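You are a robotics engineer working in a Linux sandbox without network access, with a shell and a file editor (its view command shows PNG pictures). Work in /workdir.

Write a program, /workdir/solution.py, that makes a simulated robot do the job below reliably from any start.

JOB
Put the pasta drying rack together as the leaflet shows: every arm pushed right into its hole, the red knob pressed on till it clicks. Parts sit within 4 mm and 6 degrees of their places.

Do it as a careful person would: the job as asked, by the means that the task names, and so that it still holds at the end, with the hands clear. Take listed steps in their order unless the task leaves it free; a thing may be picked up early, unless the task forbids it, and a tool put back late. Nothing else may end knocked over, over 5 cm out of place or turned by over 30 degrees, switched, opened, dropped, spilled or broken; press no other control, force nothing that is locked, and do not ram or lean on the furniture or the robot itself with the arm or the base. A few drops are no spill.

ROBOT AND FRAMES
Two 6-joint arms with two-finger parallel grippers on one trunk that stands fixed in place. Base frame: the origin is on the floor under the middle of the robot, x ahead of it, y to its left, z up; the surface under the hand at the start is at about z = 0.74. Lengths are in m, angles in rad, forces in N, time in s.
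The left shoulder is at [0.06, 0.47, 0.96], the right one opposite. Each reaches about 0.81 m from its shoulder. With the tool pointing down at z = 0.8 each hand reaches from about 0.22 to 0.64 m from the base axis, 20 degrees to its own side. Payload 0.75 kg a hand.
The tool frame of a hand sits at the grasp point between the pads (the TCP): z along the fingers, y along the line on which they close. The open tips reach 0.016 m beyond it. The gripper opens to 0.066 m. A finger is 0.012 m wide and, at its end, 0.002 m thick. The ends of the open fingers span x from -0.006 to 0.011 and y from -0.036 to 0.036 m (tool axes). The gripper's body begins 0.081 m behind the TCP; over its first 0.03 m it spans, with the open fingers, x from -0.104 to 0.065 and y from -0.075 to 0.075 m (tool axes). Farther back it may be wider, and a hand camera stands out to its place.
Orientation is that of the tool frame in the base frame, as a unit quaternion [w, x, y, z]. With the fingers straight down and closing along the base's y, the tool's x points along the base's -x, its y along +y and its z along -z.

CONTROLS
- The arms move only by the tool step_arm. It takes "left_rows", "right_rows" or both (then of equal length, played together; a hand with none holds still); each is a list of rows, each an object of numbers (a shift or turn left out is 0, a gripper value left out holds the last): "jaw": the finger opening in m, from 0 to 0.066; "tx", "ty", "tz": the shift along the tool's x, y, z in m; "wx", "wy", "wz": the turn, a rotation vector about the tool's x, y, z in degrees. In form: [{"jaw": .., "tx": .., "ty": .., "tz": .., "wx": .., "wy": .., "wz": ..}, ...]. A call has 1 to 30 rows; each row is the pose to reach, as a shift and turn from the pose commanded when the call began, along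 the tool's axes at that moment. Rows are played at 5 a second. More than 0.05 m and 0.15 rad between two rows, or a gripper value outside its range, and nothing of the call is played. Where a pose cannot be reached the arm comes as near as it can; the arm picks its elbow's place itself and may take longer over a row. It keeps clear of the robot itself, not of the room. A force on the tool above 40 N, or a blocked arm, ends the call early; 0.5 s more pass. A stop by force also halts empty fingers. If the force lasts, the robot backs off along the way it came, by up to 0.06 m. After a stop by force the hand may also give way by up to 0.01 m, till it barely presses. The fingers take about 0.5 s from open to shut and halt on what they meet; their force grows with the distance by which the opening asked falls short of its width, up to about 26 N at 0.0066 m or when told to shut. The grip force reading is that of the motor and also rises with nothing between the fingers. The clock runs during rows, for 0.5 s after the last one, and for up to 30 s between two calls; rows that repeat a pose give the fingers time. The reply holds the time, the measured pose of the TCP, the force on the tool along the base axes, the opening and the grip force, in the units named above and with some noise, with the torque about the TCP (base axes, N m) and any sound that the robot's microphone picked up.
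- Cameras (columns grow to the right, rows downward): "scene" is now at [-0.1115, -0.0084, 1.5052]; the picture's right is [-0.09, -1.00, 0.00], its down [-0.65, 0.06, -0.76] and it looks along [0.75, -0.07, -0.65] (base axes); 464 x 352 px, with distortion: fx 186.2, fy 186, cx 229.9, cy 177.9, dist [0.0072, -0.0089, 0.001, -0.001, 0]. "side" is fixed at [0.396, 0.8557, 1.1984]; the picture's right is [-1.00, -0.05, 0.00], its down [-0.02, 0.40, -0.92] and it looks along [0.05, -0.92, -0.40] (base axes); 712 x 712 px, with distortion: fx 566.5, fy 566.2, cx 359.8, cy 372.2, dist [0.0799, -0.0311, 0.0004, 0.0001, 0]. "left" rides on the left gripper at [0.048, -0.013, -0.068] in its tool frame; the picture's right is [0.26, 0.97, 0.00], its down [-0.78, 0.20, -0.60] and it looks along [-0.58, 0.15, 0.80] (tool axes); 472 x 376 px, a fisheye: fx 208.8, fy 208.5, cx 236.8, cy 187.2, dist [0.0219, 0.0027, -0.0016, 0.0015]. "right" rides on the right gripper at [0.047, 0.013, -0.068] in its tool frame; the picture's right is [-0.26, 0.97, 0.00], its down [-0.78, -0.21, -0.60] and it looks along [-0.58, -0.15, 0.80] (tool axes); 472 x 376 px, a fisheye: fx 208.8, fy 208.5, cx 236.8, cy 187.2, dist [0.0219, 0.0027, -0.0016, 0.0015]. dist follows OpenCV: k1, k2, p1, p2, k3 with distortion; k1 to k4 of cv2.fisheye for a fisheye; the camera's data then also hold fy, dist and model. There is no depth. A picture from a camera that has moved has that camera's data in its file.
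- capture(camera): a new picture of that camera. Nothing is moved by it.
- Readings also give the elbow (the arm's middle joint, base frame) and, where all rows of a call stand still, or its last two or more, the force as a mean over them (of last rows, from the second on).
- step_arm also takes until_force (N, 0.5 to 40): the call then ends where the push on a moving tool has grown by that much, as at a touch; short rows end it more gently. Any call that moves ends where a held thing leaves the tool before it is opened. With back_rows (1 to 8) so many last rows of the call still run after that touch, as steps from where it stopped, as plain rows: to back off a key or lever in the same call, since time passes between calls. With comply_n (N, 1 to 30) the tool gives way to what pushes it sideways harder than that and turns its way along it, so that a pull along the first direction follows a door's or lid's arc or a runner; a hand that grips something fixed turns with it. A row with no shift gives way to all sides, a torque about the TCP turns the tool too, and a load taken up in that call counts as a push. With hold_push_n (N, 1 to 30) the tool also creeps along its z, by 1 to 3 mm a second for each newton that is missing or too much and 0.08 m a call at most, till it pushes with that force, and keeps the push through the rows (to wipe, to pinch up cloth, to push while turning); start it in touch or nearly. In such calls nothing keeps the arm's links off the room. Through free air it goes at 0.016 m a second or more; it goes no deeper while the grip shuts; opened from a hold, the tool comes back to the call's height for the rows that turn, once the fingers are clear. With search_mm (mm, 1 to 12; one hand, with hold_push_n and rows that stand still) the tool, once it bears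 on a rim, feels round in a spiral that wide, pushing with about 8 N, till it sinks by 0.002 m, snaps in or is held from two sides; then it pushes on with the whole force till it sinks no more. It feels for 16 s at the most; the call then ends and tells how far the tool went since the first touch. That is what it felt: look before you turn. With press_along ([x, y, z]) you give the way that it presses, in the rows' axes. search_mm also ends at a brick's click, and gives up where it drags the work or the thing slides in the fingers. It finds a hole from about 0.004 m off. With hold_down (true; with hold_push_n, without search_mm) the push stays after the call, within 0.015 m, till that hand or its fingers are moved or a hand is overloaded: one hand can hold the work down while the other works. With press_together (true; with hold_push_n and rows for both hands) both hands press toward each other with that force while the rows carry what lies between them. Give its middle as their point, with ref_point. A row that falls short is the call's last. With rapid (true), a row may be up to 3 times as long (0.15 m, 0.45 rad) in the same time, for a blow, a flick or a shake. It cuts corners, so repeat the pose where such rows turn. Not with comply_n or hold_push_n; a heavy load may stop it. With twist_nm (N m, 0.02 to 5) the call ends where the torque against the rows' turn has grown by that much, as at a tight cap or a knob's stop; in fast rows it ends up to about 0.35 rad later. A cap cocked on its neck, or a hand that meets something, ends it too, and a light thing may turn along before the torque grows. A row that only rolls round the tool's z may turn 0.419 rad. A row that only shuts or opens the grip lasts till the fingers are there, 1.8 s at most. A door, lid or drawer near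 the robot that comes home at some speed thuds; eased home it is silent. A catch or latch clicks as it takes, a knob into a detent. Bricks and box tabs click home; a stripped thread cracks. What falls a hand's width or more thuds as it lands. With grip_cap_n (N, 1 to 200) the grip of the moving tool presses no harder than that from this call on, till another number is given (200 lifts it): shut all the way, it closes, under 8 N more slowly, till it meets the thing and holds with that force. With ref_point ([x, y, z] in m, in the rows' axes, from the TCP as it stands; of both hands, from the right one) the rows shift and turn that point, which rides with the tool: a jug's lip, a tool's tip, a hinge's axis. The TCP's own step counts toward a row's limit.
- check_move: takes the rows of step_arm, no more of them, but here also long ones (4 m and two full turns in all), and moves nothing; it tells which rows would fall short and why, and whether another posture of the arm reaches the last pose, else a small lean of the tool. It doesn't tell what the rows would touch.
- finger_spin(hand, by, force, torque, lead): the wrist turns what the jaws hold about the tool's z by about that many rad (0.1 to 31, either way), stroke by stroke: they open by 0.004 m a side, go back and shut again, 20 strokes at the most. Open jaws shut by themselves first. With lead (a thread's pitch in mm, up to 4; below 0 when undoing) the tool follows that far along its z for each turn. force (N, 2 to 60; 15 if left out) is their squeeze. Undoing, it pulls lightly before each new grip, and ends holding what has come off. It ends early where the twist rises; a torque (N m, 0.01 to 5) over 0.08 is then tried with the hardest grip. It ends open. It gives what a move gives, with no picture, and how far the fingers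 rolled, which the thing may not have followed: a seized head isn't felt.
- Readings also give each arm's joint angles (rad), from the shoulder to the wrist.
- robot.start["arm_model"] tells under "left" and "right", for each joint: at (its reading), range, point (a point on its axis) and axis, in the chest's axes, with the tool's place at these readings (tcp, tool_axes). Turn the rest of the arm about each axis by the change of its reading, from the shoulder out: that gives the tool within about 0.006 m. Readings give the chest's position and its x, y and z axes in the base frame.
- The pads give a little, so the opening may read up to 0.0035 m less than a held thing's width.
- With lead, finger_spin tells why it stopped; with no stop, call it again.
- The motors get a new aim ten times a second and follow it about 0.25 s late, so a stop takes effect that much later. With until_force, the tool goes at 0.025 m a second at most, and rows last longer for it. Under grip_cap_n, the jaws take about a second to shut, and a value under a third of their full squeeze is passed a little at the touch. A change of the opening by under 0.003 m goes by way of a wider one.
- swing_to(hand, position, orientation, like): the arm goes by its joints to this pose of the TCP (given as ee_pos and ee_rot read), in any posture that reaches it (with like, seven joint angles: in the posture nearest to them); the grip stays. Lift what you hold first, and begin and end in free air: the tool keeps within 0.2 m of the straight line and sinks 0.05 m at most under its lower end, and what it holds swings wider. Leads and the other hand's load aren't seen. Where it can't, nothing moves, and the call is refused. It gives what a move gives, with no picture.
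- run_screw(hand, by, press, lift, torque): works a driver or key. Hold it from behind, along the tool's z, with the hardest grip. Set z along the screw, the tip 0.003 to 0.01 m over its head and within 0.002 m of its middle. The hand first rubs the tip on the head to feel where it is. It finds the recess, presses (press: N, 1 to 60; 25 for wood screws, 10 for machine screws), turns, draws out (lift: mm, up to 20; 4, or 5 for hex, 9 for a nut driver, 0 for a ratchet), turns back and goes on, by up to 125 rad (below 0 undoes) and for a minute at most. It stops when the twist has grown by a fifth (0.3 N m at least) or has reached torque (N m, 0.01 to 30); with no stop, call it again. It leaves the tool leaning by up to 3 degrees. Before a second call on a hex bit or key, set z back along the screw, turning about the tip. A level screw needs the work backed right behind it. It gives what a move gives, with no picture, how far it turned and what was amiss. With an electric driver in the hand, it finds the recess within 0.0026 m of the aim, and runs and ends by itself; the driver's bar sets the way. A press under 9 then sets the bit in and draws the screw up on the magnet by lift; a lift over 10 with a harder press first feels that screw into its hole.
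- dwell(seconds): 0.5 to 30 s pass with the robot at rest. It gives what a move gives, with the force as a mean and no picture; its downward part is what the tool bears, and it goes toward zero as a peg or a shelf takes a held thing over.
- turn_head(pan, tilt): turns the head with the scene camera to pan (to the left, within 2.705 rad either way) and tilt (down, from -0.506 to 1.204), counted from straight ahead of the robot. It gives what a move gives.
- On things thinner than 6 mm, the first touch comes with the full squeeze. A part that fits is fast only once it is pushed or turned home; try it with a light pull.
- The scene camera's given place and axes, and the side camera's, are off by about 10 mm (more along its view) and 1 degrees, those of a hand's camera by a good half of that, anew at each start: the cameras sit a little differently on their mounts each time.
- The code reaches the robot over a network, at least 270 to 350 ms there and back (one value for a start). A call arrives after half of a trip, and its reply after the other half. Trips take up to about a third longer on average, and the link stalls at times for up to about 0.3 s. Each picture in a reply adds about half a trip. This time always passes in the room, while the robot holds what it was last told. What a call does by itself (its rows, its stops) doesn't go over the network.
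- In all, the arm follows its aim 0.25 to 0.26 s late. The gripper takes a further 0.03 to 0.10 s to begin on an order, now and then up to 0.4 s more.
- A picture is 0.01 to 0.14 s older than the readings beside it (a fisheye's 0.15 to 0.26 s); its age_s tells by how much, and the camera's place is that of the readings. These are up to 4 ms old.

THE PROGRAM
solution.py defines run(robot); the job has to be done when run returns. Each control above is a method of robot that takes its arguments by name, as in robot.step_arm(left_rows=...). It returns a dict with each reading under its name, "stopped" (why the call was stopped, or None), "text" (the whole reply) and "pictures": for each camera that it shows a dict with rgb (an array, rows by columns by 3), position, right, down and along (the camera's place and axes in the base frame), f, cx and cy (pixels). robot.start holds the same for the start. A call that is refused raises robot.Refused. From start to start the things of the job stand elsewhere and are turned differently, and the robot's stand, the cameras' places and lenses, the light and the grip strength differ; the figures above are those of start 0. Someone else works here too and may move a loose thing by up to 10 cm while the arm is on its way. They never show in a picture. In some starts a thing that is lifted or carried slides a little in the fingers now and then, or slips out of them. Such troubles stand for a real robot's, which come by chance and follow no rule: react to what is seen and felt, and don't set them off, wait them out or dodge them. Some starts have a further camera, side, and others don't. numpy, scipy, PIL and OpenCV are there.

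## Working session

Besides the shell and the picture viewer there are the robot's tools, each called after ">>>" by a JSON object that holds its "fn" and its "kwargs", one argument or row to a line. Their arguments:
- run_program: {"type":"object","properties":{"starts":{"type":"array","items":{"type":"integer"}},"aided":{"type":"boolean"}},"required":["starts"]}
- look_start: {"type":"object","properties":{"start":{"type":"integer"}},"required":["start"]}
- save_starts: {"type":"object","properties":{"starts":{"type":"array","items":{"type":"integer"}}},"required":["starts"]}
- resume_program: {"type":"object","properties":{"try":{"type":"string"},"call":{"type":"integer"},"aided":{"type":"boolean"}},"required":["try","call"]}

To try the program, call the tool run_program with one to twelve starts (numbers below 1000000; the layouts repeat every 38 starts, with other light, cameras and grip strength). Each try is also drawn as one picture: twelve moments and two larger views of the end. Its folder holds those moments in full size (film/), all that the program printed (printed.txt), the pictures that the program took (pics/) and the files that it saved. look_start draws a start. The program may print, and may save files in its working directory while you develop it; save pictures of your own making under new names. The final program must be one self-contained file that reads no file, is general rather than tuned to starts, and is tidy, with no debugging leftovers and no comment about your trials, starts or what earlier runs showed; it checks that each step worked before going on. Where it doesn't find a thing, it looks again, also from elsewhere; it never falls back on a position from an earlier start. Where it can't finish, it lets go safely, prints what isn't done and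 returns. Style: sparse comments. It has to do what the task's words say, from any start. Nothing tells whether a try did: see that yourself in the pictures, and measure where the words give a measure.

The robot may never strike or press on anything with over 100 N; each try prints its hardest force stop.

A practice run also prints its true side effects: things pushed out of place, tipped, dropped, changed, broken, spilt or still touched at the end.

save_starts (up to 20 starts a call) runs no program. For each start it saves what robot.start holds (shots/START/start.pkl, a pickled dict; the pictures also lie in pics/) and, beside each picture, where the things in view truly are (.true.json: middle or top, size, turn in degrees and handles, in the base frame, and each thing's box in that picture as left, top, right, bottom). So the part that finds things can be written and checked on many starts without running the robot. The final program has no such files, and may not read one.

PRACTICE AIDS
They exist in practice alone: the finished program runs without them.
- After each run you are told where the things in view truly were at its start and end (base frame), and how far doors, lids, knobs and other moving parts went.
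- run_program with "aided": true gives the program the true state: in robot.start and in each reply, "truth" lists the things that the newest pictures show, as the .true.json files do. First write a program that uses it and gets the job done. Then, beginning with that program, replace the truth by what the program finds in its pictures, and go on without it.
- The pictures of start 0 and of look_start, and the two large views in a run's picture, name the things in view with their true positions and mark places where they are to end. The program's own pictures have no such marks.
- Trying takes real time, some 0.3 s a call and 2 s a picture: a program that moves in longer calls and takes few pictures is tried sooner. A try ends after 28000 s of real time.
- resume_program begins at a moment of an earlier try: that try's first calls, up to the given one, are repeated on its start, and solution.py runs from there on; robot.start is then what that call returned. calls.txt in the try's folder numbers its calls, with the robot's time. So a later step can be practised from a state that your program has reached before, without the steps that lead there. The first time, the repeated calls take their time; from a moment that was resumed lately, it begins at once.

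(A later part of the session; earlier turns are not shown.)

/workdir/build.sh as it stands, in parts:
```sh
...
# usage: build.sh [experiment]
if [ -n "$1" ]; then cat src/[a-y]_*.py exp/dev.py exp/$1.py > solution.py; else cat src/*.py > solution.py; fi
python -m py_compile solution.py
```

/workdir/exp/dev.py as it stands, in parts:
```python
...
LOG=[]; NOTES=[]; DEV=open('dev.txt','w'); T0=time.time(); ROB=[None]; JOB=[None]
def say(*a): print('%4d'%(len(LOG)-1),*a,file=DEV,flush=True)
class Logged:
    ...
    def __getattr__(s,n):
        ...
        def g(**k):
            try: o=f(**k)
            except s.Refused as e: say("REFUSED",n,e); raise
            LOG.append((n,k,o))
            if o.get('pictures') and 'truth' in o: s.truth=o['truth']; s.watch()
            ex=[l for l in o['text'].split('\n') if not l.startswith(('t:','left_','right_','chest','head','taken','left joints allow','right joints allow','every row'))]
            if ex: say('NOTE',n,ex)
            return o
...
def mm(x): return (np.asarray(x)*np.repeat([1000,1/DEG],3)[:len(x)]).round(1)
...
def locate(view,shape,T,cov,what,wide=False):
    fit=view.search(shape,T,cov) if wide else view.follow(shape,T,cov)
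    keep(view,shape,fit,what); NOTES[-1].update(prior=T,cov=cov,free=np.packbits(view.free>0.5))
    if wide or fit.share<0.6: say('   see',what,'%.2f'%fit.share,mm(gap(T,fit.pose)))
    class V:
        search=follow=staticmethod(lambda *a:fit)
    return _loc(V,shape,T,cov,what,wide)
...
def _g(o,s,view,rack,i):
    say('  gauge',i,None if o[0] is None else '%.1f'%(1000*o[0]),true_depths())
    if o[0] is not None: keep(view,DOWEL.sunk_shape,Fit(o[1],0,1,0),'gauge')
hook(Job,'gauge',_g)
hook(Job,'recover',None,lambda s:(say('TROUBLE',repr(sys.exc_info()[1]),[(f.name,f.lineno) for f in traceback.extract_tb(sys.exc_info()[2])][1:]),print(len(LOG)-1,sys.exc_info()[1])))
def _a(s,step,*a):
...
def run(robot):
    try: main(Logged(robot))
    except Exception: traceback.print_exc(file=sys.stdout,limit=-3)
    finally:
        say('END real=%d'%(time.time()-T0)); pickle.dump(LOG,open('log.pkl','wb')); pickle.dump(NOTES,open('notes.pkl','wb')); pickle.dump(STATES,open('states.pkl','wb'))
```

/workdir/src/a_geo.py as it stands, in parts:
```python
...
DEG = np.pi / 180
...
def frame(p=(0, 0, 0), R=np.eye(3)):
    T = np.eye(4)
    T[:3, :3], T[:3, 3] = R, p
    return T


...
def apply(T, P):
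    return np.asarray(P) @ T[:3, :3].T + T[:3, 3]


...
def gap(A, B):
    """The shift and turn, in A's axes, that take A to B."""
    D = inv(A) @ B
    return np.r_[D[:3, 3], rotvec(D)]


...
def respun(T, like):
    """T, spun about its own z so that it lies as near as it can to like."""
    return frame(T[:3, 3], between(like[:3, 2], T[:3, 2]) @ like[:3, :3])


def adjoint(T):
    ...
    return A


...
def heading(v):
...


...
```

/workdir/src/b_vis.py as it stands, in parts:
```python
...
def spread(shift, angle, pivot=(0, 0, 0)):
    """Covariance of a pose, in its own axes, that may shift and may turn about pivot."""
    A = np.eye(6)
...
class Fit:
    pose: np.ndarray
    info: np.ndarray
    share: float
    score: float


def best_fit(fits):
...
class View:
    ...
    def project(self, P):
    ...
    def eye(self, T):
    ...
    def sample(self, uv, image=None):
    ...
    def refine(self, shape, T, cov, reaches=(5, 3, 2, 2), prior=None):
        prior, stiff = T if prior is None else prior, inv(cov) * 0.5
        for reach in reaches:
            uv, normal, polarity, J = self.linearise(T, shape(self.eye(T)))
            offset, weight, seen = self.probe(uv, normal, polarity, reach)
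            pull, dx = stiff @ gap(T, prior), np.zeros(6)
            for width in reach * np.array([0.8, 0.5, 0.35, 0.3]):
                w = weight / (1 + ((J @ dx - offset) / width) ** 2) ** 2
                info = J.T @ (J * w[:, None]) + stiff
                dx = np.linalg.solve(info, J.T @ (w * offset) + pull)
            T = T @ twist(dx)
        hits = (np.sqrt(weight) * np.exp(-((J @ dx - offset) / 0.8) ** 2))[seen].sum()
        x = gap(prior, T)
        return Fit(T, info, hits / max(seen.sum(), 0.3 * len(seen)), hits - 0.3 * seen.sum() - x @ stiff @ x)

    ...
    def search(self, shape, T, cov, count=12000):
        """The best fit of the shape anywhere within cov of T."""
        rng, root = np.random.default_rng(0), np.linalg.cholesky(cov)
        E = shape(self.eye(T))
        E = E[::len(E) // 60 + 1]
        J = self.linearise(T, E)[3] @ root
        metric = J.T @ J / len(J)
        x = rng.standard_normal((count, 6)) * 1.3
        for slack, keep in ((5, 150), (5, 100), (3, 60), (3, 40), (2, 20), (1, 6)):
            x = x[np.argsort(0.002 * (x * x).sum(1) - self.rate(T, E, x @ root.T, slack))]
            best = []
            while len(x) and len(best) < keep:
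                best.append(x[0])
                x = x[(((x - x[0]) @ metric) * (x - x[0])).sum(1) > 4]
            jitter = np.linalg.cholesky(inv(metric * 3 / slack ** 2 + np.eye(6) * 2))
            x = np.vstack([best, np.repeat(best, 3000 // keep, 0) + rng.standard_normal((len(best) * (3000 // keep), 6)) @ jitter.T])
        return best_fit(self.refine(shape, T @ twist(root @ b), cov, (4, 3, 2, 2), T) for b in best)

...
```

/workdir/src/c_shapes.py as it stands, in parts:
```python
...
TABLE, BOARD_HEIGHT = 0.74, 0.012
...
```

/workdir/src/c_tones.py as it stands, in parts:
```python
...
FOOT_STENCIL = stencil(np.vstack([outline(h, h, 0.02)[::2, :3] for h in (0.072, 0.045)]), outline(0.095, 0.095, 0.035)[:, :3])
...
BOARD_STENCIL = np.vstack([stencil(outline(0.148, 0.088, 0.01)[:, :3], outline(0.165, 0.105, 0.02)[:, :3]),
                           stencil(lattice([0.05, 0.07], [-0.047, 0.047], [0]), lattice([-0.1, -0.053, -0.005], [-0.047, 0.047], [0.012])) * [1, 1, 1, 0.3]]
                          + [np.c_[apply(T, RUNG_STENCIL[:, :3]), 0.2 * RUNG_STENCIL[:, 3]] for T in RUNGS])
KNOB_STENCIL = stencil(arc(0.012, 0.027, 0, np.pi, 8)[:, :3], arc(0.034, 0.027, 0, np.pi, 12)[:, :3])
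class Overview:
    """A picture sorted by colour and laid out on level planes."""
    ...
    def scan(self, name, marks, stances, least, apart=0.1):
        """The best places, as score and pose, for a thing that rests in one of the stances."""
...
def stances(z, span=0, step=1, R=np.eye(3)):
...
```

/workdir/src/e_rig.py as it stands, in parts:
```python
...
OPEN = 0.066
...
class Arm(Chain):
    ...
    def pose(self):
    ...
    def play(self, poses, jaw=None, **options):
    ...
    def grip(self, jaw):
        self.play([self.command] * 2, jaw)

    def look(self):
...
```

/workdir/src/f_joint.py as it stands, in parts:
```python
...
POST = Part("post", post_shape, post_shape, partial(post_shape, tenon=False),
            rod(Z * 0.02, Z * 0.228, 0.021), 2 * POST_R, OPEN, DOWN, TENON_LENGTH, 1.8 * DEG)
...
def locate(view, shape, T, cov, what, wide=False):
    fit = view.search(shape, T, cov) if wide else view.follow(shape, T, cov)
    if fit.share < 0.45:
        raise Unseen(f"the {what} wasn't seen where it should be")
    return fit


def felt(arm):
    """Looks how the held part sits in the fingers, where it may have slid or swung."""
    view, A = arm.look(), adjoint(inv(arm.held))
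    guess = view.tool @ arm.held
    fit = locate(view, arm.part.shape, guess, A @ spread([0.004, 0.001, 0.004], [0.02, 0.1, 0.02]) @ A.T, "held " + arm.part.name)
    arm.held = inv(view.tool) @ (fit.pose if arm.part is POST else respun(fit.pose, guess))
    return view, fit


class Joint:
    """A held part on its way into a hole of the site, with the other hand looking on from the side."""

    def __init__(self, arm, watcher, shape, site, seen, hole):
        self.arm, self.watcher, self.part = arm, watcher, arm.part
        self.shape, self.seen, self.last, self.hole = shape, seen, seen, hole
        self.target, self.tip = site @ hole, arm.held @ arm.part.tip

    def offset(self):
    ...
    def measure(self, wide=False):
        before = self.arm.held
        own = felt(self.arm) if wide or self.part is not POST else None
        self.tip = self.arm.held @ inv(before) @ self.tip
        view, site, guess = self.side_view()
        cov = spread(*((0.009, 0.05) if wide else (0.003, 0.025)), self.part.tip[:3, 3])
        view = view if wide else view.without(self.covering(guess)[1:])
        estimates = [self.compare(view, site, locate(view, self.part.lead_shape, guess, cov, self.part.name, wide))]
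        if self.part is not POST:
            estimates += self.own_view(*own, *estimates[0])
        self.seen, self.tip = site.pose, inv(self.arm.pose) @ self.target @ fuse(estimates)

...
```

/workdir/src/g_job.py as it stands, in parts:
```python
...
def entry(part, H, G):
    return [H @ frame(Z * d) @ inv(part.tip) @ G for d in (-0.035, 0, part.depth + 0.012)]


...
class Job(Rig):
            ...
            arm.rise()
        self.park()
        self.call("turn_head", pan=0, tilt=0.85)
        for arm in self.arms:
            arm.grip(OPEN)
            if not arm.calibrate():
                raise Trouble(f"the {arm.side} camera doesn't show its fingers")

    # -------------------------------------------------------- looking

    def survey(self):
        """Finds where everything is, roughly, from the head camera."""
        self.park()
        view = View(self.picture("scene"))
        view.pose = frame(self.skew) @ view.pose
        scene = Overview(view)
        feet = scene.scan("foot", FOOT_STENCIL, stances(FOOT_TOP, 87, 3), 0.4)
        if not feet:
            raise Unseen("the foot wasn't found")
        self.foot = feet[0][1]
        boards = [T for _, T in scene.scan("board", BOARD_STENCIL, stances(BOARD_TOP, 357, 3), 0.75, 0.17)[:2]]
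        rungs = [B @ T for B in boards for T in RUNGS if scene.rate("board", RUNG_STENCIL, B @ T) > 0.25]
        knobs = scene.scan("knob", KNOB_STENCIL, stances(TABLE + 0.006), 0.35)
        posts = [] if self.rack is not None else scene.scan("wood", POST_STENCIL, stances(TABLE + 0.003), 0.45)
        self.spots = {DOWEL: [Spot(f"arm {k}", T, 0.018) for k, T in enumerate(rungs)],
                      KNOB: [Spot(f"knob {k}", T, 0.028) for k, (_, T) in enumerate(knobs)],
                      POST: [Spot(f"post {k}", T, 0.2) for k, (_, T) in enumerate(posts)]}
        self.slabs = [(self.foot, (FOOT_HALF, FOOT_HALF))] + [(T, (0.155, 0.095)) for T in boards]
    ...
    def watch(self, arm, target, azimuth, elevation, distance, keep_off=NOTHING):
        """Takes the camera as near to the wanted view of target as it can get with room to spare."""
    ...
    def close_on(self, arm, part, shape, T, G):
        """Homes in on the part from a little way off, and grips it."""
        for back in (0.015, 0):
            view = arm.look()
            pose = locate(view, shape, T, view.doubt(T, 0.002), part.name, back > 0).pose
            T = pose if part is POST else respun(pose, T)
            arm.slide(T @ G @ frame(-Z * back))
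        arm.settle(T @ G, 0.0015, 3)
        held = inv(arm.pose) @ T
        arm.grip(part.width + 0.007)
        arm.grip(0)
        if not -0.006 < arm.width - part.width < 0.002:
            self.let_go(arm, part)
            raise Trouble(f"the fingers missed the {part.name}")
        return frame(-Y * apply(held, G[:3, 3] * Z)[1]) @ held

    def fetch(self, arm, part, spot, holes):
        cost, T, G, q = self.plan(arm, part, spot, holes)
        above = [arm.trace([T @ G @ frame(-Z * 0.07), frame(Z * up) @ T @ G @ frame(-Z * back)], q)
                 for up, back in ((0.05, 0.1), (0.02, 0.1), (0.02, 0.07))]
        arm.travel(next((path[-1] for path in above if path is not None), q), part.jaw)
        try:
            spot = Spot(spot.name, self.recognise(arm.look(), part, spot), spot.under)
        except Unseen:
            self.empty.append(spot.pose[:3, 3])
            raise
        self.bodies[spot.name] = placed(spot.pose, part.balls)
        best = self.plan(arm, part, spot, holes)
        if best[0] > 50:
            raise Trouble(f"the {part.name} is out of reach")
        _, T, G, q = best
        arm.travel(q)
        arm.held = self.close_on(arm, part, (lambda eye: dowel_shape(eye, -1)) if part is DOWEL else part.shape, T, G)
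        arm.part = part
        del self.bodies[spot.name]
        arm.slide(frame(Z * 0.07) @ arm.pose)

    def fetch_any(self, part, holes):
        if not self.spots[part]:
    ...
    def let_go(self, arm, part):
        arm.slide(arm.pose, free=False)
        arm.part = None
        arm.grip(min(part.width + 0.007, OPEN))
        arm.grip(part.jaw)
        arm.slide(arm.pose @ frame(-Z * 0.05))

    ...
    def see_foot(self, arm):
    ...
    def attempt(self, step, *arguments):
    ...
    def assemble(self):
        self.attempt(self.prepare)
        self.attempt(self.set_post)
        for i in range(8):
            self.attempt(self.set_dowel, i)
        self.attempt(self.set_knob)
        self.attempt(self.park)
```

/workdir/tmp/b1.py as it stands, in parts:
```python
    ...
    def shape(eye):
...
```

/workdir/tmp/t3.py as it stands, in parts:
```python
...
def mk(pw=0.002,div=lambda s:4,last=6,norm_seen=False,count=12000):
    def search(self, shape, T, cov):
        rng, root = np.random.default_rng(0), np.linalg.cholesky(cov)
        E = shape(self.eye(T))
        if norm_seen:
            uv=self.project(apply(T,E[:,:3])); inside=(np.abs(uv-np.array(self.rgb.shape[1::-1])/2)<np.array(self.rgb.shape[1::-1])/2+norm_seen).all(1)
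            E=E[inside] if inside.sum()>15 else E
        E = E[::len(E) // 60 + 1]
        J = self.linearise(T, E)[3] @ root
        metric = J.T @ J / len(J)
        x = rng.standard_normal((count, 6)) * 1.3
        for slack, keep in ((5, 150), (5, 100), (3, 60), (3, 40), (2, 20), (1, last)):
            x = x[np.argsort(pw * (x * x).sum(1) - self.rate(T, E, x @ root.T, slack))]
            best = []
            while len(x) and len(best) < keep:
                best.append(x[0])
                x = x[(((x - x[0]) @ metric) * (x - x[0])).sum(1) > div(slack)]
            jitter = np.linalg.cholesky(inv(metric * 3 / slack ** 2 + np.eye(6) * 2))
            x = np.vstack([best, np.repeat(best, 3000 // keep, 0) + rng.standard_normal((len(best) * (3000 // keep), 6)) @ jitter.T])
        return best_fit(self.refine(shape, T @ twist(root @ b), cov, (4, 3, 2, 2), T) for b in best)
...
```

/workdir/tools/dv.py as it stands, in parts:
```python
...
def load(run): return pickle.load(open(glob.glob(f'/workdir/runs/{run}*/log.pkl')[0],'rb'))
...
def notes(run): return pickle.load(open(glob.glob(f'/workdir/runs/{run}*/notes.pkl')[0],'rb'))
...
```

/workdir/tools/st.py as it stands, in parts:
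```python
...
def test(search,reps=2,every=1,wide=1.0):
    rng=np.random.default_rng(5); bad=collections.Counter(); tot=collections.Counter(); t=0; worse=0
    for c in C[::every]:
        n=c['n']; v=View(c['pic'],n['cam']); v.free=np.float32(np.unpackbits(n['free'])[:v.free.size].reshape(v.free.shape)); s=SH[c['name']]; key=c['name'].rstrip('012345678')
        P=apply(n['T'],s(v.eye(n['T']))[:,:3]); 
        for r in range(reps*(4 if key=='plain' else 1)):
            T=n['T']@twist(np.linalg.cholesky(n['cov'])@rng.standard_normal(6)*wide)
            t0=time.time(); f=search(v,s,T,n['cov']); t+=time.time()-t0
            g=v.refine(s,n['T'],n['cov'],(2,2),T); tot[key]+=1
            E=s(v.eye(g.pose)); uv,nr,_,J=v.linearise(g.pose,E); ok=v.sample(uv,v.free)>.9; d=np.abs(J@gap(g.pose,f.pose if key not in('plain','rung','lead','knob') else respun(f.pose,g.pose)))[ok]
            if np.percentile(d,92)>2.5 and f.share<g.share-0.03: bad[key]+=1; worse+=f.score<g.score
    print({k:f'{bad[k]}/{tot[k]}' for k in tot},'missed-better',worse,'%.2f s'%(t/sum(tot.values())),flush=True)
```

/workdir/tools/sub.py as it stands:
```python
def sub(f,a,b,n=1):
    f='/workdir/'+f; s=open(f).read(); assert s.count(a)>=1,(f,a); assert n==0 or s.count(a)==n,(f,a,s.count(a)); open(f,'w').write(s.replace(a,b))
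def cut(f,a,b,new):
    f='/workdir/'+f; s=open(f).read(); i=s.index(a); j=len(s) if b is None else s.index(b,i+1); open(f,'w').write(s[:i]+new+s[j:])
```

```bash
cd /workdir && python - <<'EOF'
s=open('tmp/t3.py').read(); s=s[:s.index('allC=C')]
s=s.replace("inside=(np.abs(uv-np.array(self.rgb.shape[1::-1])/2)<np.array(self.rgb.shape[1::-1])/2+norm_seen).all(1)","inside=(np.abs(uv-np.array(self.rgb.shape[1::-1])/2)<np.array(self.rgb.shape[1::-1])/2+norm_seen).all(1) if norm_seen>0 else self.sample(uv,self.free)>.99")
s+='''
k=int(sys.argv[1])
for kw in [(dict(),dict(pw=.003,div=lambda s:(s+1)**2,last=8,norm_seen=1)),(dict(norm_seen=1),dict(pw=.003,div=lambda s:(s+1)**2,last=8,norm_seen=-1))][k]:
    print(k,kw.keys(),end=' '); test(mk(**kw),3,1,1.5)
'''
open('tmp/t3.py','w').write(s)
EOF
export OMP_NUM_THREADS=1 OPENBLAS_NUM_THREADS=1; python tmp/t3.py 0 > tmp/o0 & python tmp/t3.py 1 > tmp/o1; wait; cat tmp/o0 tmp/o1
```

```text
0 dict_keys([]) {'plain': '9/24', 'post': '0/21', 'foot': '0/21', 'rung': '1/24', 'rack': '4/168', 'lead': '2/24', 'knob': '0/6'} missed-better 14 0.32 s
0 dict_keys(['pw', 'div', 'last', 'norm_seen']) {'plain': '0/24', 'post': '0/21', 'foot': '0/21', 'rung': '1/24', 'rack': '1/168', 'lead': '3/24', 'knob': '0/6'} missed-better 3 0.26 s
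1 dict_keys(['norm_seen']) {'plain': '1/24', 'post': '0/21', 'foot': '0/21', 'rung': '1/24', 'rack': '2/168', 'lead': '2/24', 'knob': '0/6'} missed-better 4 0.31 s
1 dict_keys(['pw', 'div', 'last', 'norm_seen']) {'plain': '1/24', 'post': '0/21', 'foot': '0/21', 'rung': '1/24', 'rack': '2/168', 'lead': '3/24', 'knob': '0/6'} missed-better 4 0.26 s
```

```bash
cd /workdir && python - <<'EOF'
exec(open('tools/sub.py').read())
sub('src/b_vis.py','''        E = shape(self.eye(T))
        E = E[::len(E) // 60 + 1]
''','''        E = shape(self.eye(T))
        shown = self.sample(self.project(apply(T, E[:, :3])), np.ones_like(self.free)) > 0
        E = E[shown] if shown.sum() > 15 else E
        E = E[::len(E) // 60 + 1]
''')
sub('src/b_vis.py','(2, 20), (1, 6))','(2, 20), (1, 8))')
sub('src/b_vis.py','0.002 * (x * x)','0.003 * (x * x)')
sub('src/b_vis.py','.sum(1) > 4]','.sum(1) > (slack + 1) ** 2]')
sub('src/b_vis.py','''            x = np.vstack([best, np.repeat(best, 3000 // keep, 0) + rng.standard_normal((len(best) * (3000 // keep), 6)) @ jitter.T])
''','''            x = np.repeat(best, 3000 // len(best), 0)
            x = np.vstack([best, x + rng.standard_normal(x.shape) @ jitter.T])
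''')
EOF
python - <<'EOF'
exec(open('/workdir/tools/dv.py').read())
import collections
L=load('036_start30'); N=notes('036_start30')
print(collections.Counter(l[0] for l in L))
d=collections.defaultdict(list)
for n in N: d[n['tag']].append(n['share'])
for k,v in d.items(): print(k,len(v),np.percentile(v,[0,5,25,50,100]).round(2))
t=time.time(); s=Overview(View(L[11][2]['pictures']['scene'])); print(time.time()-t)
for a in (("foot", FOOT_STENCIL, stances(0.766, 87, 3), 0.4),("board", BOARD_STENCIL, stances(0.752, 357, 3), 0.75, 0.17),("knob", KNOB_STENCIL, stances(TABLE + 0.006), 0.35)):
    t=time.time(); s.scan(*a); print(a[0],time.time()-t)
T=collections.defaultdict(float); last=0
for n,k,o in L:
    if 't' in o: T[n]+=o['t']-last; last=o['t']
print(dict(T))
EOF
grep -E "cmp|creep" runs/036_start30/dev.txt | sed -n 60,100p | cut -c1-150; tail -22 runs/036_start30/dev.txt | cut -c1-200
```

```text
Counter({'step_arm': 323, 'swing_to': 210, 'capture': 192, 'start': 1, 'turn_head': 1})
post 22 [0.61 0.63 0.74 0.78 0.88]
foot 7 [0.8  0.8  0.81 0.82 0.9 ]
held post 6 [0.4  0.4  0.41 0.42 0.49]
hole 82 [0.55 0.62 0.66 0.72 0.91]
rack 37 [0.55 0.6  0.65 0.73 0.88]
arm 45 [0.62 0.78 0.87 0.92 0.99]
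held arm 21 [0.8  0.82 0.86 0.9  0.98]
gauge 16 [1. 1. 1. 1. 1.]
knob 7 [0.71 0.72 0.76 0.8  0.92]
held knob 2 [0.67 0.67 0.67 0.68 0.69]
0.055707693099975586
foot 0.10863804817199707
board 0.7206180095672607
knob 0.006766796112060547
{'start': 0.0, 'step_arm': 612.1999999999998, 'swing_to': 438.60000000000014, 'turn_head': 1.5}
 323       creep [-0.2 -0.   2.7]
 324       creep [-0.1  0.2  7.1]
 325       creep [-0.3 -0.  10. ]
 384      cmp 0.74 0.94 [ -0.9  -5.5 -37.   -0.3   1.1   0. ] sd [ 2.9 11.5  2.2  3.9  1.4] read [ -2.7  -2.2 -37.2  -0.   -0.1]
 384      cmp 0.70 0.97 [ -2.8  -3.8 -35.1  -4.5   1.1   0. ] sd [2.9 1.  2.9 0.6 1.5] read [ -2.7  -2.2 -37.2  -0.   -0.1]
 387      cmp 0.70 0.82 [  0.4   0.3 -10.9  -0.2  -0.5   0. ] sd [ 2.7 10.1  0.8  2.1  1.1] read [ -0.    2.  -11.4  -0.1   0.1]
 387      cmp 0.73 0.92 [ -0.8   3.1 -11.5   0.2  -0.2   0. ] sd [2.8 0.6 2.6 0.5 1.4] read [ -0.    2.  -11.4  -0.1   0.1]
 388       creep [ 0.7 -1.7 -7.2]
 389       creep [ 0.5 -0.3 -5.5]
 390       creep [-0.2 -0.4 -4.7]
 391       creep [-0.9 -0.2 -0.8]
 392       creep [-0.4  0.1  3.6]
 393       creep [ 0.6 -0.9  7.4]
 451      cmp 0.77 0.91 [ -4.2   2.1 -23.5   0.2  -1.4   0. ] sd [ 2.6 10.3  0.8  3.9  1.3] read [ -1.9   0.8 -35.8   0.6   0.2]
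 451      cmp 0.68 0.82 [ -4.5   6.1 -25.3   1.5  -0.    0. ] sd [3.6 0.9 3.6 0.7 2.2] read [ -1.9   0.8 -35.8   0.6   0.2]
 454      cmp 0.77 0.93 [ -0.7  -0.3 -11.9  -0.1  -0.7   0. ] sd [2.5 9.5 0.6 2.  1. ] read [  0.7   0.1 -11.9   0.3   0.3]
 454      cmp 0.67 0.86 [ -0.6   0.6 -12.9   0.6   1.3   0. ] sd [3.6 0.9 3.5 0.7 2.2] read [  0.7   0.1 -11.9   0.3   0.3]
 455       creep [-0.4  0.6 -8.1]
 456       creep [ 0.6 -0.  -6. ]
 457       creep [ 0.1  0.7 -4.6]
 458       creep [-0.4 -0.3  0.3]
 459       creep [-0.7 -0.9  4.3]
 460       creep [0.1 0.3 7.3]
 503      cmp 0.68 0.87 [ -4.3   0.8 -35.    0.6  -1.2   0. ] sd [ 2.5 10.1  1.2  3.9  1.3] read [ -2.8   1.6 -36.    0.4  -1.3]
 503      cmp 0.77 0.92 [ -6.9   5.7 -34.6   0.7  -1.2   0. ] sd [3.  0.8 2.8 0.5 1.5] read [ -2.8   1.6 -36.    0.4  -1.3]
 506      cmp 0.66 0.90 [  1.3  -0.3 -13.4  -0.6   0.3   0. ] sd [2.7 9.5 0.5 2.  1. ] read [  0.1   0.8 -13.2   0.   -0.2]
 506      cmp 0.73 0.97 [  0.8   0.  -13.9   0.3  -1.2   0. ] sd [2.8 0.6 2.5 0.5 1.4] read [  0.1   0.8 -13.2   0.   -0.2]
 507       creep [  0.5  -2.2 -10. ]
 508       creep [-0.2 -1.3 -5.6]
 509       creep [ 1.   0.1 -4.6]
 510       creep [ 0.7 -0.4 -3.4]
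 511       creep [ 1.  -0.3 -3.7]
 512       creep [ 0.3 -0.  -3.2]
 513       creep [-2.2  0.2  0.9]
 514       creep [-0.   0.5  5.5]
 515       creep [-0.   0.5  9.6]
 573      cmp 0.72 0.96 [ -8.2   2.4 -24.3   0.6  -2.6   0. ] sd [ 2.3 10.4  0.7  3.9  1.2] read [ -6.   -2.  -35.3   0.2  -2.7]
 573      cmp 0.57 0.85 [ -8.6   4.8 -24.7   0.1  -2.8   0. ] sd [3.6 1.  3.4 0.7 2. ] read [ -6.   -2.  -35.3   0.2  -2.7]
 576      cmp 0.73 0.95 [ -0.6   1.9 -13.7  -0.3  -0.    0. ] sd [2.5 9.8 0.6 2.  1. ] read [ -1.9   3.1 -14.6  -0.5  -0.8]
 576      cmp 0.60 0.85 [ -1.7   2.4 -14.7  -0.2  -0.6   0. ] sd [3.5 0.9 3.2 0.7 1.9] read [ -1.9   3.1 -14.6  -0.5  -0.8]
 577       creep [  0.2  -1.7 -10.5]
 691   gripped right knob 0.033 [-0.2  0.   1.1 -0.  -0.1  0.1]
 695    see rack 0.59 [ 1.7  2.4 -1.  -0.  -1.   2.4]
 700    see knob 0.71 [ 0.8 -1.1  3.2 -2.1  1.3 -0. ]
 700      cmp 0.64 0.71 [ -3.9   1.5 -34.   -3.7  -3.1   0. ] sd [2.4 1.8 0.7 1.6 2. ] read [ -2.8  -1.4 -30.7  -1.8  -2. ]
 700      cmp 0.79 0.69 [ -0.8  -1.2 -33.8  -4.5  -2.8   0. ] sd [1.2 1.  0.9 1.  1.3] read [ -2.8  -1.4 -30.7  -1.8  -2. ]
 703      cmp 0.62 0.92 [ -2.8   0.7 -12.1  -0.1  -1.2   0. ] sd [2.6 2.2 1.  1.3 1.5] read [  0.3  -1.  -13.3   0.1  -1.5]
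 703      cmp 0.84 0.67 [ -0.2  -1.7 -12.7  -0.5  -1.1   0. ] sd [1.  0.8 0.8 1.2 1.5] read [  0.3  -1.  -13.3   0.1  -1.5]
 704       creep [ 0.6 -0.5 -9.6]
 705       creep [ 0.5  0.7 -5.5]
 706       creep [-0.8  0.2 -1.4]
 707       creep [-0.8  0.1 -1.1]
 708       creep [-0.9 -0.  -0.9]
 709       creep [-1.1  0.  -0.5]
 710       creep [-0.1  0.8 -2.4]
 711       creep [ 0.6  1.2 -2.9]
 712       creep [-0.3  0.4  3.4]
 713       creep [-0.3  0.1  7.3]
 714    progress [5.8 1.8] [([0.441, 0.016, 1.004], 118.0, 1)] [0]
 716    progress [8.6 2.2] [([0.441, 0.016, 1.001], 117.0, 1)] [0]
 717 NOTE step_arm ['heard: snap']
 722 STEP park ()
 726 END real=1151
```

```bash
cd /workdir && python - <<'EOF'
exec(open('tools/sub.py').read())
sub('src/b_vis.py','''    share: float
    score: float
''','''    share: float
    surprise: float
    score: float
''')
sub('src/b_vis.py','''        x = gap(prior, T)
        return Fit(T, info, hits / max(seen.sum(), 0.3 * len(seen)), hits - 0.3 * seen.sum() - x @ stiff @ x)''','''        surprise = gap(prior, T) @ stiff @ gap(prior, T)
        return Fit(T, info, hits / max(seen.sum(), 0.3 * len(seen)), surprise, hits - 0.3 * seen.sum() - surprise)''')
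sub('src/f_joint.py','if fit.share < 0.45:','if fit.share < 0.45 + 0.015 * fit.surprise:')
cut('src/f_joint.py','def felt','class Joint','''def felt(arm, wide=True):
    """Looks how the held part sits in the fingers, where it may have slid or swung."""
    view, A = arm.look(), adjoint(inv(arm.held))
    guess, slide = view.tool @ arm.held, 0.004 if not wide else 0.016 if arm.part is POST else 0.008
    cov = A @ spread([slide, 0.001, slide], [0.02, 0.12, 0.02]) @ A.T
    fit = locate(view, arm.part.shape, guess, cov, "held " + arm.part.name, wide)
    arm.held = inv(view.tool) @ (fit.pose if arm.part is POST else respun(fit.pose, guess))
    return view, fit


''')
sub('src/f_joint.py','own = felt(self.arm) if wide','own = felt(self.arm, wide) if wide')
sub('src/e_rig.py','self.play([self.command] * 2, jaw)','self.play([self.command] * 2, min(jaw, OPEN))')
sub('src/g_job.py','arm.grip(min(part.width + 0.007, OPEN))','arm.grip(part.width + 0.007)')
sub('src/g_job.py','for d in (-0.035, 0, part.depth + 0.012)]','for d in (-0.055 if part is POST else -0.035, 0, part.depth + 0.012)]')
sub('src/g_job.py','''        arm.slide(frame(Z * 0.07) @ arm.pose)
''','''        arm.slide(frame(Z * 0.07) @ arm.pose)
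        felt(arm)
''')
sub('src/g_job.py','''    # -------------------------------------------------------- looking
''','''    # -------------------------------------------------------- looking

    def register(self):
        """Measures the head camera's error by comparing where it and a hand's camera see the foot."""
        self.skew = np.zeros(3)
        self.survey()
        centre = self.foot[:3, 3]
        posts = [spot.pose[1, 3] for spot in self.spots[POST][:1]]
        arm = self.right if posts and posts[0] > centre[1] else self.left
        self.watch(arm, centre, heading(centre - arm.shoulder), 50 * DEG, 0.34)
        self.see_foot(arm)
''')
sub('src/g_job.py','''        self.attempt(self.set_post)
''','''        self.attempt(self.register)
        self.attempt(self.set_post)
''')
sub('exp/dev.py','Fit(o[1],0,1,0)','Fit(o[1],0,1,0,0)')
sub('exp/dev.py',"if wide or fit.share<0.6: say('   see',what,'%.2f'%fit.share,mm(gap(T,fit.pose)))","if wide or fit.share<0.6 or fit.surprise>6: say('   see',what,'%.2f %.0f'%(fit.share,fit.surprise),mm(gap(T,fit.pose)))")
sub('exp/dev.py',"            try: o=f(**k)\n","            t0=time.time()\n            try: o=f(**k); SPENT[n]=SPENT.get(n,0)+time.time()-t0\n")
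sub('exp/dev.py',"LOG=[];","SPENT={}; LOG=[];")
sub('exp/dev.py',"say('END real=%d'%(time.time()-T0));","say('END real=%d'%(time.time()-T0),{k:int(v) for k,v in SPENT.items()});")
sub('exp/dev.py',"traceback.print_exc(file=sys.stdout,limit=-3)","say(traceback.format_exc()); print('CRASH',repr(sys.exc_info()[1]))")
sub('exp/dev.py',",print(len(LOG)-1,sys.exc_info()[1])))","))")
EOF
cat > exp/short.py <<'EOF'
def main(r):
    j=Job(r); j.attempt(j.prepare); j.attempt(j.register); j.attempt(j.set_post)
    for i in range(2): j.attempt(j.set_dowel,i)
EOF
./build.sh short; (for i in $(seq 1 20); do sleep 30; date; top -b -n1 | head -12; done > tmp/top.txt 2>&1 &)
```

```text
(no output)
```

>>> {"fn": "run_program", "kwargs": {
  "starts": [5,1,3,7,9,12,15,18],
  "aided": true
}}

```text
start 5: the program ran to its end; ended at 354 s after 249 calls; force stops 0; side effects: rack arm1 is still touched; picture: runs/037_start5/film.png
truly, at the start (base frame, m): rack foot middle [0.555, -0.079, 0.753], turned -137.0 degrees; rack post middle [0.646, 0.076, 0.862], turned -164.0 degrees; drying arm middle [0.325, 0.224, 0.77], turned -89.0 degrees; drying arm middle [0.335, -0.376, 0.77], turned -84.0 degrees; drying arm middle [0.373, 0.225, 0.77], turned -89.0 degrees; drying arm middle [0.383, -0.371, 0.77], turned -84.0 degrees; drying arm middle [0.421, 0.225, 0.77], turned -89.0 degrees; drying arm middle [0.43, -0.367, 0.77], turned -84.0 degrees; drying arm middle [0.469, 0.225, 0.77], turned -89.0 degrees; drying arm middle [0.478, -0.362, 0.77], turned -84.0 degrees; top knob middle [0.605, -0.394, 0.773], turned 122.0 degrees; drying board middle [0.451, 0.225, 0.756], turned -89.0 degrees; drying board middle [0.458, -0.364, 0.754], turned -84.0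 degrees
truly, at the end (base frame, m): rack foot middle [0.561, -0.077, 0.753], turned -29.0 degrees; rack post middle [0.561, -0.077, 0.867], turned -28.0 degrees; drying arm middle [0.332, 0.44, 1.146], turned -23.0 degrees; drying arm middle [0.335, -0.376, 0.77], turned -84.0 degrees; drying arm middle [0.373, 0.225, 0.77], turned -89.0 degrees; drying arm middle [0.383, -0.371, 0.77], turned -84.0 degrees; drying arm middle [0.421, 0.225, 0.77], turned -89.0 degrees; drying arm middle [0.43, -0.367, 0.77], turned -84.0 degrees; drying arm middle [0.469, 0.225, 0.77], turned -89.0 degrees; drying arm middle [0.628, -0.112, 0.846], turned -28.0 degrees; top knob middle [0.605, -0.394, 0.773], turned 122.0 degrees; drying board middle [0.458, -0.364, 0.754], turned -84.0 degrees
CRASH Stuck("the arm can't be brought to its hole like this")

start 1: the program ran to its end; ended at 103 s after 69 calls; force stops 0; side effects: rack post is still touched; picture: runs/037_start1/film.png
truly, at the start (base frame, m): rack foot middle [0.599, -0.067, 0.753], turned 26.0 degrees; rack post middle [0.58, 0.3, 0.874], turned -107.0 degrees; drying arm middle [0.333, 0.178, 0.77], turned -71.0 degrees; drying arm middle [0.351, -0.37, 0.77], turned -90.0 degrees; drying arm middle [0.379, 0.194, 0.77], turned -71.0 degrees; drying arm middle [0.399, -0.37, 0.77], turned -90.0 degrees; drying arm middle [0.424, 0.209, 0.77], turned -71.0 degrees; drying arm middle [0.447, -0.37, 0.77], turned -90.0 degrees; drying arm middle [0.469, 0.225, 0.77], turned -71.0 degrees; drying arm middle [0.495, -0.37, 0.77], turned -90.0 degrees; top knob middle [0.65, -0.32, 0.761], turned 125.0 degrees; drying board middle [0.475, -0.37, 0.754], turned -90.0 degrees; drying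 board middle [0.452, 0.219, 0.756], turned -71.0 degrees
truly, at the end (base frame, m): rack foot middle [0.599, -0.067, 0.753], turned 26.0 degrees; rack post middle [0.286, 0.431, 1.02], turned -20.0 degrees; drying arm middle [0.333, 0.178, 0.77], turned -71.0 degrees; drying arm middle [0.351, -0.37, 0.77], turned -90.0 degrees; drying arm middle [0.379, 0.194, 0.77], turned -71.0 degrees; drying arm middle [0.399, -0.37, 0.77], turned -90.0 degrees; drying arm middle [0.424, 0.209, 0.77], turned -71.0 degrees; drying arm middle [0.447, -0.37, 0.77], turned -90.0 degrees; drying arm middle [0.469, 0.225, 0.77], turned -71.0 degrees; drying arm middle [0.495, -0.37, 0.77], turned -90.0 degrees; top knob middle [0.65, -0.32, 0.761], turned 125.0 degrees; drying board middle [0.475, -0.37, 0.754], turned -90.0 degrees
CRASH Stuck("the post can't be brought to its hole like this")

start 3: the program ran to its end; ended at 296 s after 204 calls; force stops 0; side effects: rack arm4 is still touched; picture: runs/037_start3/film.png
truly, at the start (base frame, m): rack foot middle [0.547, 0.104, 0.753], turned 2.0 degrees; rack post middle [0.427, 0.226, 0.862], turned -167.0 degrees; drying arm middle [0.469, 0.308, 0.77], turned -87.0 degrees; drying arm middle [0.479, -0.259, 0.77], turned -93.0 degrees; drying arm middle [0.517, 0.311, 0.77], turned -87.0 degrees; drying arm middle [0.527, -0.261, 0.77], turned -93.0 degrees; drying arm middle [0.565, 0.314, 0.77], turned -87.0 degrees; drying arm middle [0.575, -0.264, 0.77], turned -93.0 degrees; drying arm middle [0.613, 0.317, 0.77], turned -87.0 degrees; drying arm middle [0.623, -0.266, 0.77], turned -93.0 degrees; top knob middle [0.73, -0.298, 0.773], turned 30.0 degrees; drying board middle [0.595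, 0.316, 0.756], turned -87.0 degrees; drying board middle [0.603, -0.265, 0.754], turned -93.0 degrees
truly, at the end (base frame, m): rack foot middle [0.551, 0.088, 0.753], turned 17.0 degrees; rack post middle [0.551, 0.088, 0.867], turned 108.0 degrees; drying arm middle [0.469, 0.308, 0.77], turned -86.0 degrees; drying arm middle [0.479, -0.259, 0.77], turned -93.0 degrees; drying arm middle [0.53, 0.151, 0.848], turned 108.0 degrees; drying arm middle [0.325, -0.439, 1.144], turned -11.0 degrees; drying arm middle [0.565, 0.314, 0.77], turned -86.0 degrees; drying arm middle [0.575, -0.264, 0.77], turned -93.0 degrees; drying arm middle [0.613, 0.317, 0.77], turned -86.0 degrees; drying arm middle [0.623, -0.266, 0.77], turned -93.0 degrees; top knob middle [0.73, -0.298, 0.773], turned 30.0 degrees; drying board middle [0.595, 0.316, 0.756], turned -87.0 degrees; drying board middle [0.603, -0.265, 0.754], turned -93.0 degrees
CRASH Stuck("the arm can't be brought to its hole like this")

start 7: the program ran to its end; ended at 240 s after 178 calls; force stops 0; side effects: none; picture: runs/037_start7/film.png
truly, at the start (base frame, m): rack foot middle [0.442, 0.156, 0.753], turned 104.0 degrees; rack post middle [0.658, 0.297, 0.862], turned 164.0 degrees; drying arm middle [0.341, 0.379, 0.77], turned -90.0 degrees; drying arm middle [0.34, -0.203, 0.77], turned -85.0 degrees; drying arm middle [0.389, 0.379, 0.77], turned -90.0 degrees; drying arm middle [0.387, -0.199, 0.77], turned -85.0 degrees; drying arm middle [0.437, 0.379, 0.77], turned -90.0 degrees; drying arm middle [0.435, -0.195, 0.77], turned -85.0 degrees; drying arm middle [0.485, 0.38, 0.77], turned -90.0 degrees; drying arm middle [0.483, -0.191, 0.77], turned -85.0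 degrees; top knob middle [0.611, -0.184, 0.773], turned 107.0 degrees; drying board middle [0.463, -0.192, 0.754], turned -85.0 degrees; drying board middle [0.467, 0.38, 0.756], turned -90.0 degrees
truly, at the end (base frame, m): rack foot middle [0.441, 0.156, 0.753], turned 115.0 degrees; rack post middle [0.441, 0.156, 0.867], turned 115.0 degrees; drying arm middle [0.34, 0.379, 0.77], turned -90.0 degrees; drying arm middle [0.42, 0.093, 0.865], turned 72.0 degrees; drying arm middle [0.388, 0.379, 0.77], turned -90.0 degrees; drying arm middle [0.387, -0.199, 0.77], turned -85.0 degrees; drying arm middle [0.436, 0.379, 0.77], turned -90.0 degrees; drying arm middle [0.435, -0.195, 0.77], turned -85.0 degrees; drying arm middle [0.412, 0.215, 0.848], turned 116.0 degrees; drying arm middle [0.483, -0.191, 0.77], turned -85.0 degrees; top knob middle [0.611, -0.184, 0.773], turned 107.0 degrees; drying board middle [0.466, 0.38, 0.756], turned -90.0 degrees; drying board middle [0.463, -0.192, 0.754], turned -85.0 degrees; pasta rack leaflet middle [0.845, 0.08, 0.873], turned -90.0 degrees

start 9: the program ran to its end; ended at 294 s after 207 calls; force stops 0; side effects: none; picture: runs/037_start9/film.png
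truly, at the start (base frame, m): rack foot middle [0.558, 0.087, 0.753], turned 136.0 degrees; rack post middle [0.444, 0.302, 0.862], turned -50.0 degrees; drying arm middle [0.349, 0.43, 0.77], turned -90.0 degrees; drying arm middle [0.363, -0.166, 0.77], turned -92.0 degrees; drying arm middle [0.397, 0.43, 0.77], turned -90.0 degrees; drying arm middle [0.411, -0.167, 0.77], turned -92.0 degrees; drying arm middle [0.445, 0.43, 0.77], turned -90.0 degrees; drying arm middle [0.459, -0.169, 0.77], turned -92.0 degrees; drying arm middle [0.493, 0.43, 0.77], turned -90.0 degrees; drying arm middle [0.507, -0.17, 0.77], turned -92.0 degrees; top knob middle [0.636, -0.175, 0.773], turned -118.0 degrees; drying board middle [0.475, 0.43, 0.756], turned -90.0 degrees; drying board middle [0.487, -0.169, 0.754], turned -92.0 degrees
truly, at the end (base frame, m): rack foot middle [0.551, 0.077, 0.753], turned -114.0 degrees; rack post middle [0.551, 0.077, 0.867], turned -24.0 degrees; drying arm middle [0.349, 0.43, 0.77], turned -90.0 degrees; drying arm middle [0.363, -0.166, 0.77], turned -92.0 degrees; drying arm middle [0.397, 0.43, 0.77], turned -90.0 degrees; drying arm middle [0.411, -0.167, 0.77], turned -92.0 degrees; drying arm middle [0.445, 0.43, 0.77], turned -90.0 degrees; drying arm middle [0.459, -0.169, 0.77], turned -92.0 degrees; drying arm middle [0.525, 0.152, 0.862], turned 109.0 degrees; drying arm middle [0.612, 0.049, 0.848], turned -25.0 degrees; top knob middle [0.636, -0.175, 0.773], turned -118.0 degrees; drying board middle [0.487, -0.169, 0.754], turned -92.0 degrees; drying board middle [0.475, 0.43, 0.756], turned -90.0 degrees; pasta rack leaflet middle [0.853, 0.153, 0.873], turned -88.0 degrees

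start 12: the program ran to its end; ended at 373 s after 299 calls; force stops 0; side effects: none; picture: runs/037_start12/film.png
truly, at the start (base frame, m): rack foot middle [0.521, -0.049, 0.753], turned -148.0 degrees; rack post middle [0.321, 0.152, 0.862], turned -175.0 degrees; drying arm middle [0.299, 0.28, 0.77], turned -90.0 degrees; drying arm middle [0.301, -0.32, 0.77], turned -90.0 degrees; drying arm middle [0.347, 0.28, 0.77], turned -90.0 degrees; drying arm middle [0.349, -0.32, 0.77], turned -90.0 degrees; drying arm middle [0.395, 0.28, 0.77], turned -90.0 degrees; drying arm middle [0.397, -0.32, 0.77], turned -90.0 degrees; drying arm middle [0.443, 0.28, 0.77], turned -90.0 degrees; drying arm middle [0.445, -0.32, 0.77], turned -90.0 degrees; top knob middle [0.51, -0.308, 0.773], turned -61.0 degrees; drying board middle [0.425, 0.28, 0.756], turned -90.0 degrees; drying board middle [0.425, -0.32, 0.754], turned -90.0 degrees
truly, at the end (base frame, m): rack foot middle [0.537, -0.056, 0.753], turned -153.0 degrees; rack post middle [0.537, -0.056, 0.867], turned 117.0 degrees; drying arm middle [0.5, 0.017, 0.845], turned 118.0 degrees; drying arm middle [0.518, -0.119, 0.865], turned 73.0 degrees; drying arm middle [0.345, 0.28, 0.77], turned -90.0 degrees; drying arm middle [0.349, -0.32, 0.77], turned -90.0 degrees; drying arm middle [0.393, 0.28, 0.77], turned -90.0 degrees; drying arm middle [0.397, -0.32, 0.77], turned -90.0 degrees; drying arm middle [0.441, 0.28, 0.77], turned -90.0 degrees; drying arm middle [0.445, -0.32, 0.77], turned -90.0 degrees; top knob middle [0.51, -0.308, 0.773], turned -61.0 degrees; drying board middle [0.425, -0.32, 0.754], turned -90.0 degrees; pasta rack leaflet middle [0.8, -0.019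, 0.873], turned -94.0 degrees; drying board middle [0.423, 0.28, 0.756], turned -90.0 degrees

start 15: the program ran to its end; ended at 383 s after 258 calls; force stops 0; side effects: none; picture: runs/037_start15/film.png
truly, at the start (base frame, m): rack foot middle [0.479, 0.022, 0.753], turned 157.0 degrees; rack post middle [0.612, 0.259, 0.862], turned 71.0 degrees; drying arm middle [0.282, 0.263, 0.77], turned -89.0 degrees; drying arm middle [0.283, -0.27, 0.77], turned -103.0 degrees; drying arm middle [0.33, 0.264, 0.77], turned -89.0 degrees; drying arm middle [0.33, -0.28, 0.77], turned -103.0 degrees; drying arm middle [0.378, 0.265, 0.77], turned -89.0 degrees; drying arm middle [0.377, -0.291, 0.77], turned -103.0 degrees; drying arm middle [0.426, 0.266, 0.77], turned -89.0 degrees; drying arm middle [0.424, -0.302, 0.77], turned -103.0 degrees; top knob middle [0.521, -0.386, 0.773], turned 158.0 degrees; drying board middle [0.408, 0.265, 0.756], turned -89.0 degrees; drying board middle [0.404, -0.297, 0.754], turned -103.0 degrees
truly, at the end (base frame, m): rack foot middle [0.472, 0.028, 0.753], turned -160.0 degrees; rack post middle [0.472, 0.028, 0.867], turned 110.0 degrees; drying arm middle [0.449, 0.09, 0.848], turned 110.0 degrees; drying arm middle [0.445, -0.032, 0.865], turned 65.0 degrees; drying arm middle [0.33, 0.264, 0.77], turned -89.0 degrees; drying arm middle [0.327, -0.28, 0.77], turned -103.0 degrees; drying arm middle [0.378, 0.265, 0.77], turned -89.0 degrees; drying arm middle [0.374, -0.29, 0.77], turned -103.0 degrees; drying arm middle [0.426, 0.266, 0.77], turned -89.0 degrees; drying arm middle [0.42, -0.301, 0.77], turned -103.0 degrees; top knob middle [0.519, -0.386, 0.773], turned 158.0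 degrees; drying board middle [0.408, 0.265, 0.756], turned -89.0 degrees; drying board middle [0.403, -0.297, 0.754], turned -103.0 degrees; pasta rack leaflet middle [0.794, -0.016, 0.873], turned -86.0 degrees

start 18: the program ran to its end; ended at 262 s after 196 calls; force stops 0; side effects: none; picture: runs/037_start18/film.png
truly, at the start (base frame, m): rack foot middle [0.407, 0.098, 0.753], turned -53.0 degrees; rack post middle [0.301, 0.302, 0.862], turned 31.0 degrees; drying arm middle [0.349, 0.43, 0.77], turned -90.0 degrees; drying arm middle [0.357, -0.185, 0.77], turned -81.0 degrees; drying arm middle [0.397, 0.43, 0.77], turned -90.0 degrees; drying arm middle [0.404, -0.177, 0.77], turned -81.0 degrees; drying arm middle [0.445, 0.43, 0.77], turned -90.0 degrees; drying arm middle [0.452, -0.17, 0.77], turned -81.0 degrees; drying arm middle [0.493, 0.43, 0.77], turned -90.0 degrees; drying arm middle [0.499, -0.163, 0.77], turned -81.0 degrees; top knob middle [0.614, -0.175, 0.773], turned -35.0 degrees; drying board middle [0.479, -0.166, 0.754], turned -81.0 degrees; drying board middle [0.475, 0.43, 0.756], turned -90.0 degrees
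truly, at the end (base frame, m): rack foot middle [0.419, 0.099, 0.753], turned -45.0 degrees; rack post middle [0.419, 0.099, 0.867], turned 135.0 degrees; drying arm middle [0.349, 0.43, 0.77], turned -90.0 degrees; drying arm middle [0.42, 0.03, 0.865], turned 91.0 degrees; drying arm middle [0.397, 0.43, 0.77], turned -90.0 degrees; drying arm middle [0.404, -0.177, 0.77], turned -81.0 degrees; drying arm middle [0.445, 0.43, 0.77], turned -90.0 degrees; drying arm middle [0.452, -0.17, 0.77], turned -81.0 degrees; drying arm middle [0.373, 0.146, 0.848], turned -46.0 degrees; drying arm middle [0.499, -0.163, 0.77], turned -81.0 degrees; top knob middle [0.614, -0.175, 0.773], turned -35.0 degrees; drying board middle [0.479, -0.166, 0.754], turned -81.0 degrees; drying board middle [0.475, 0.43, 0.756], turned -90.0 degrees; pasta rack leaflet middle [0.847, 0.107, 0.873], turned -88.0 degrees
```

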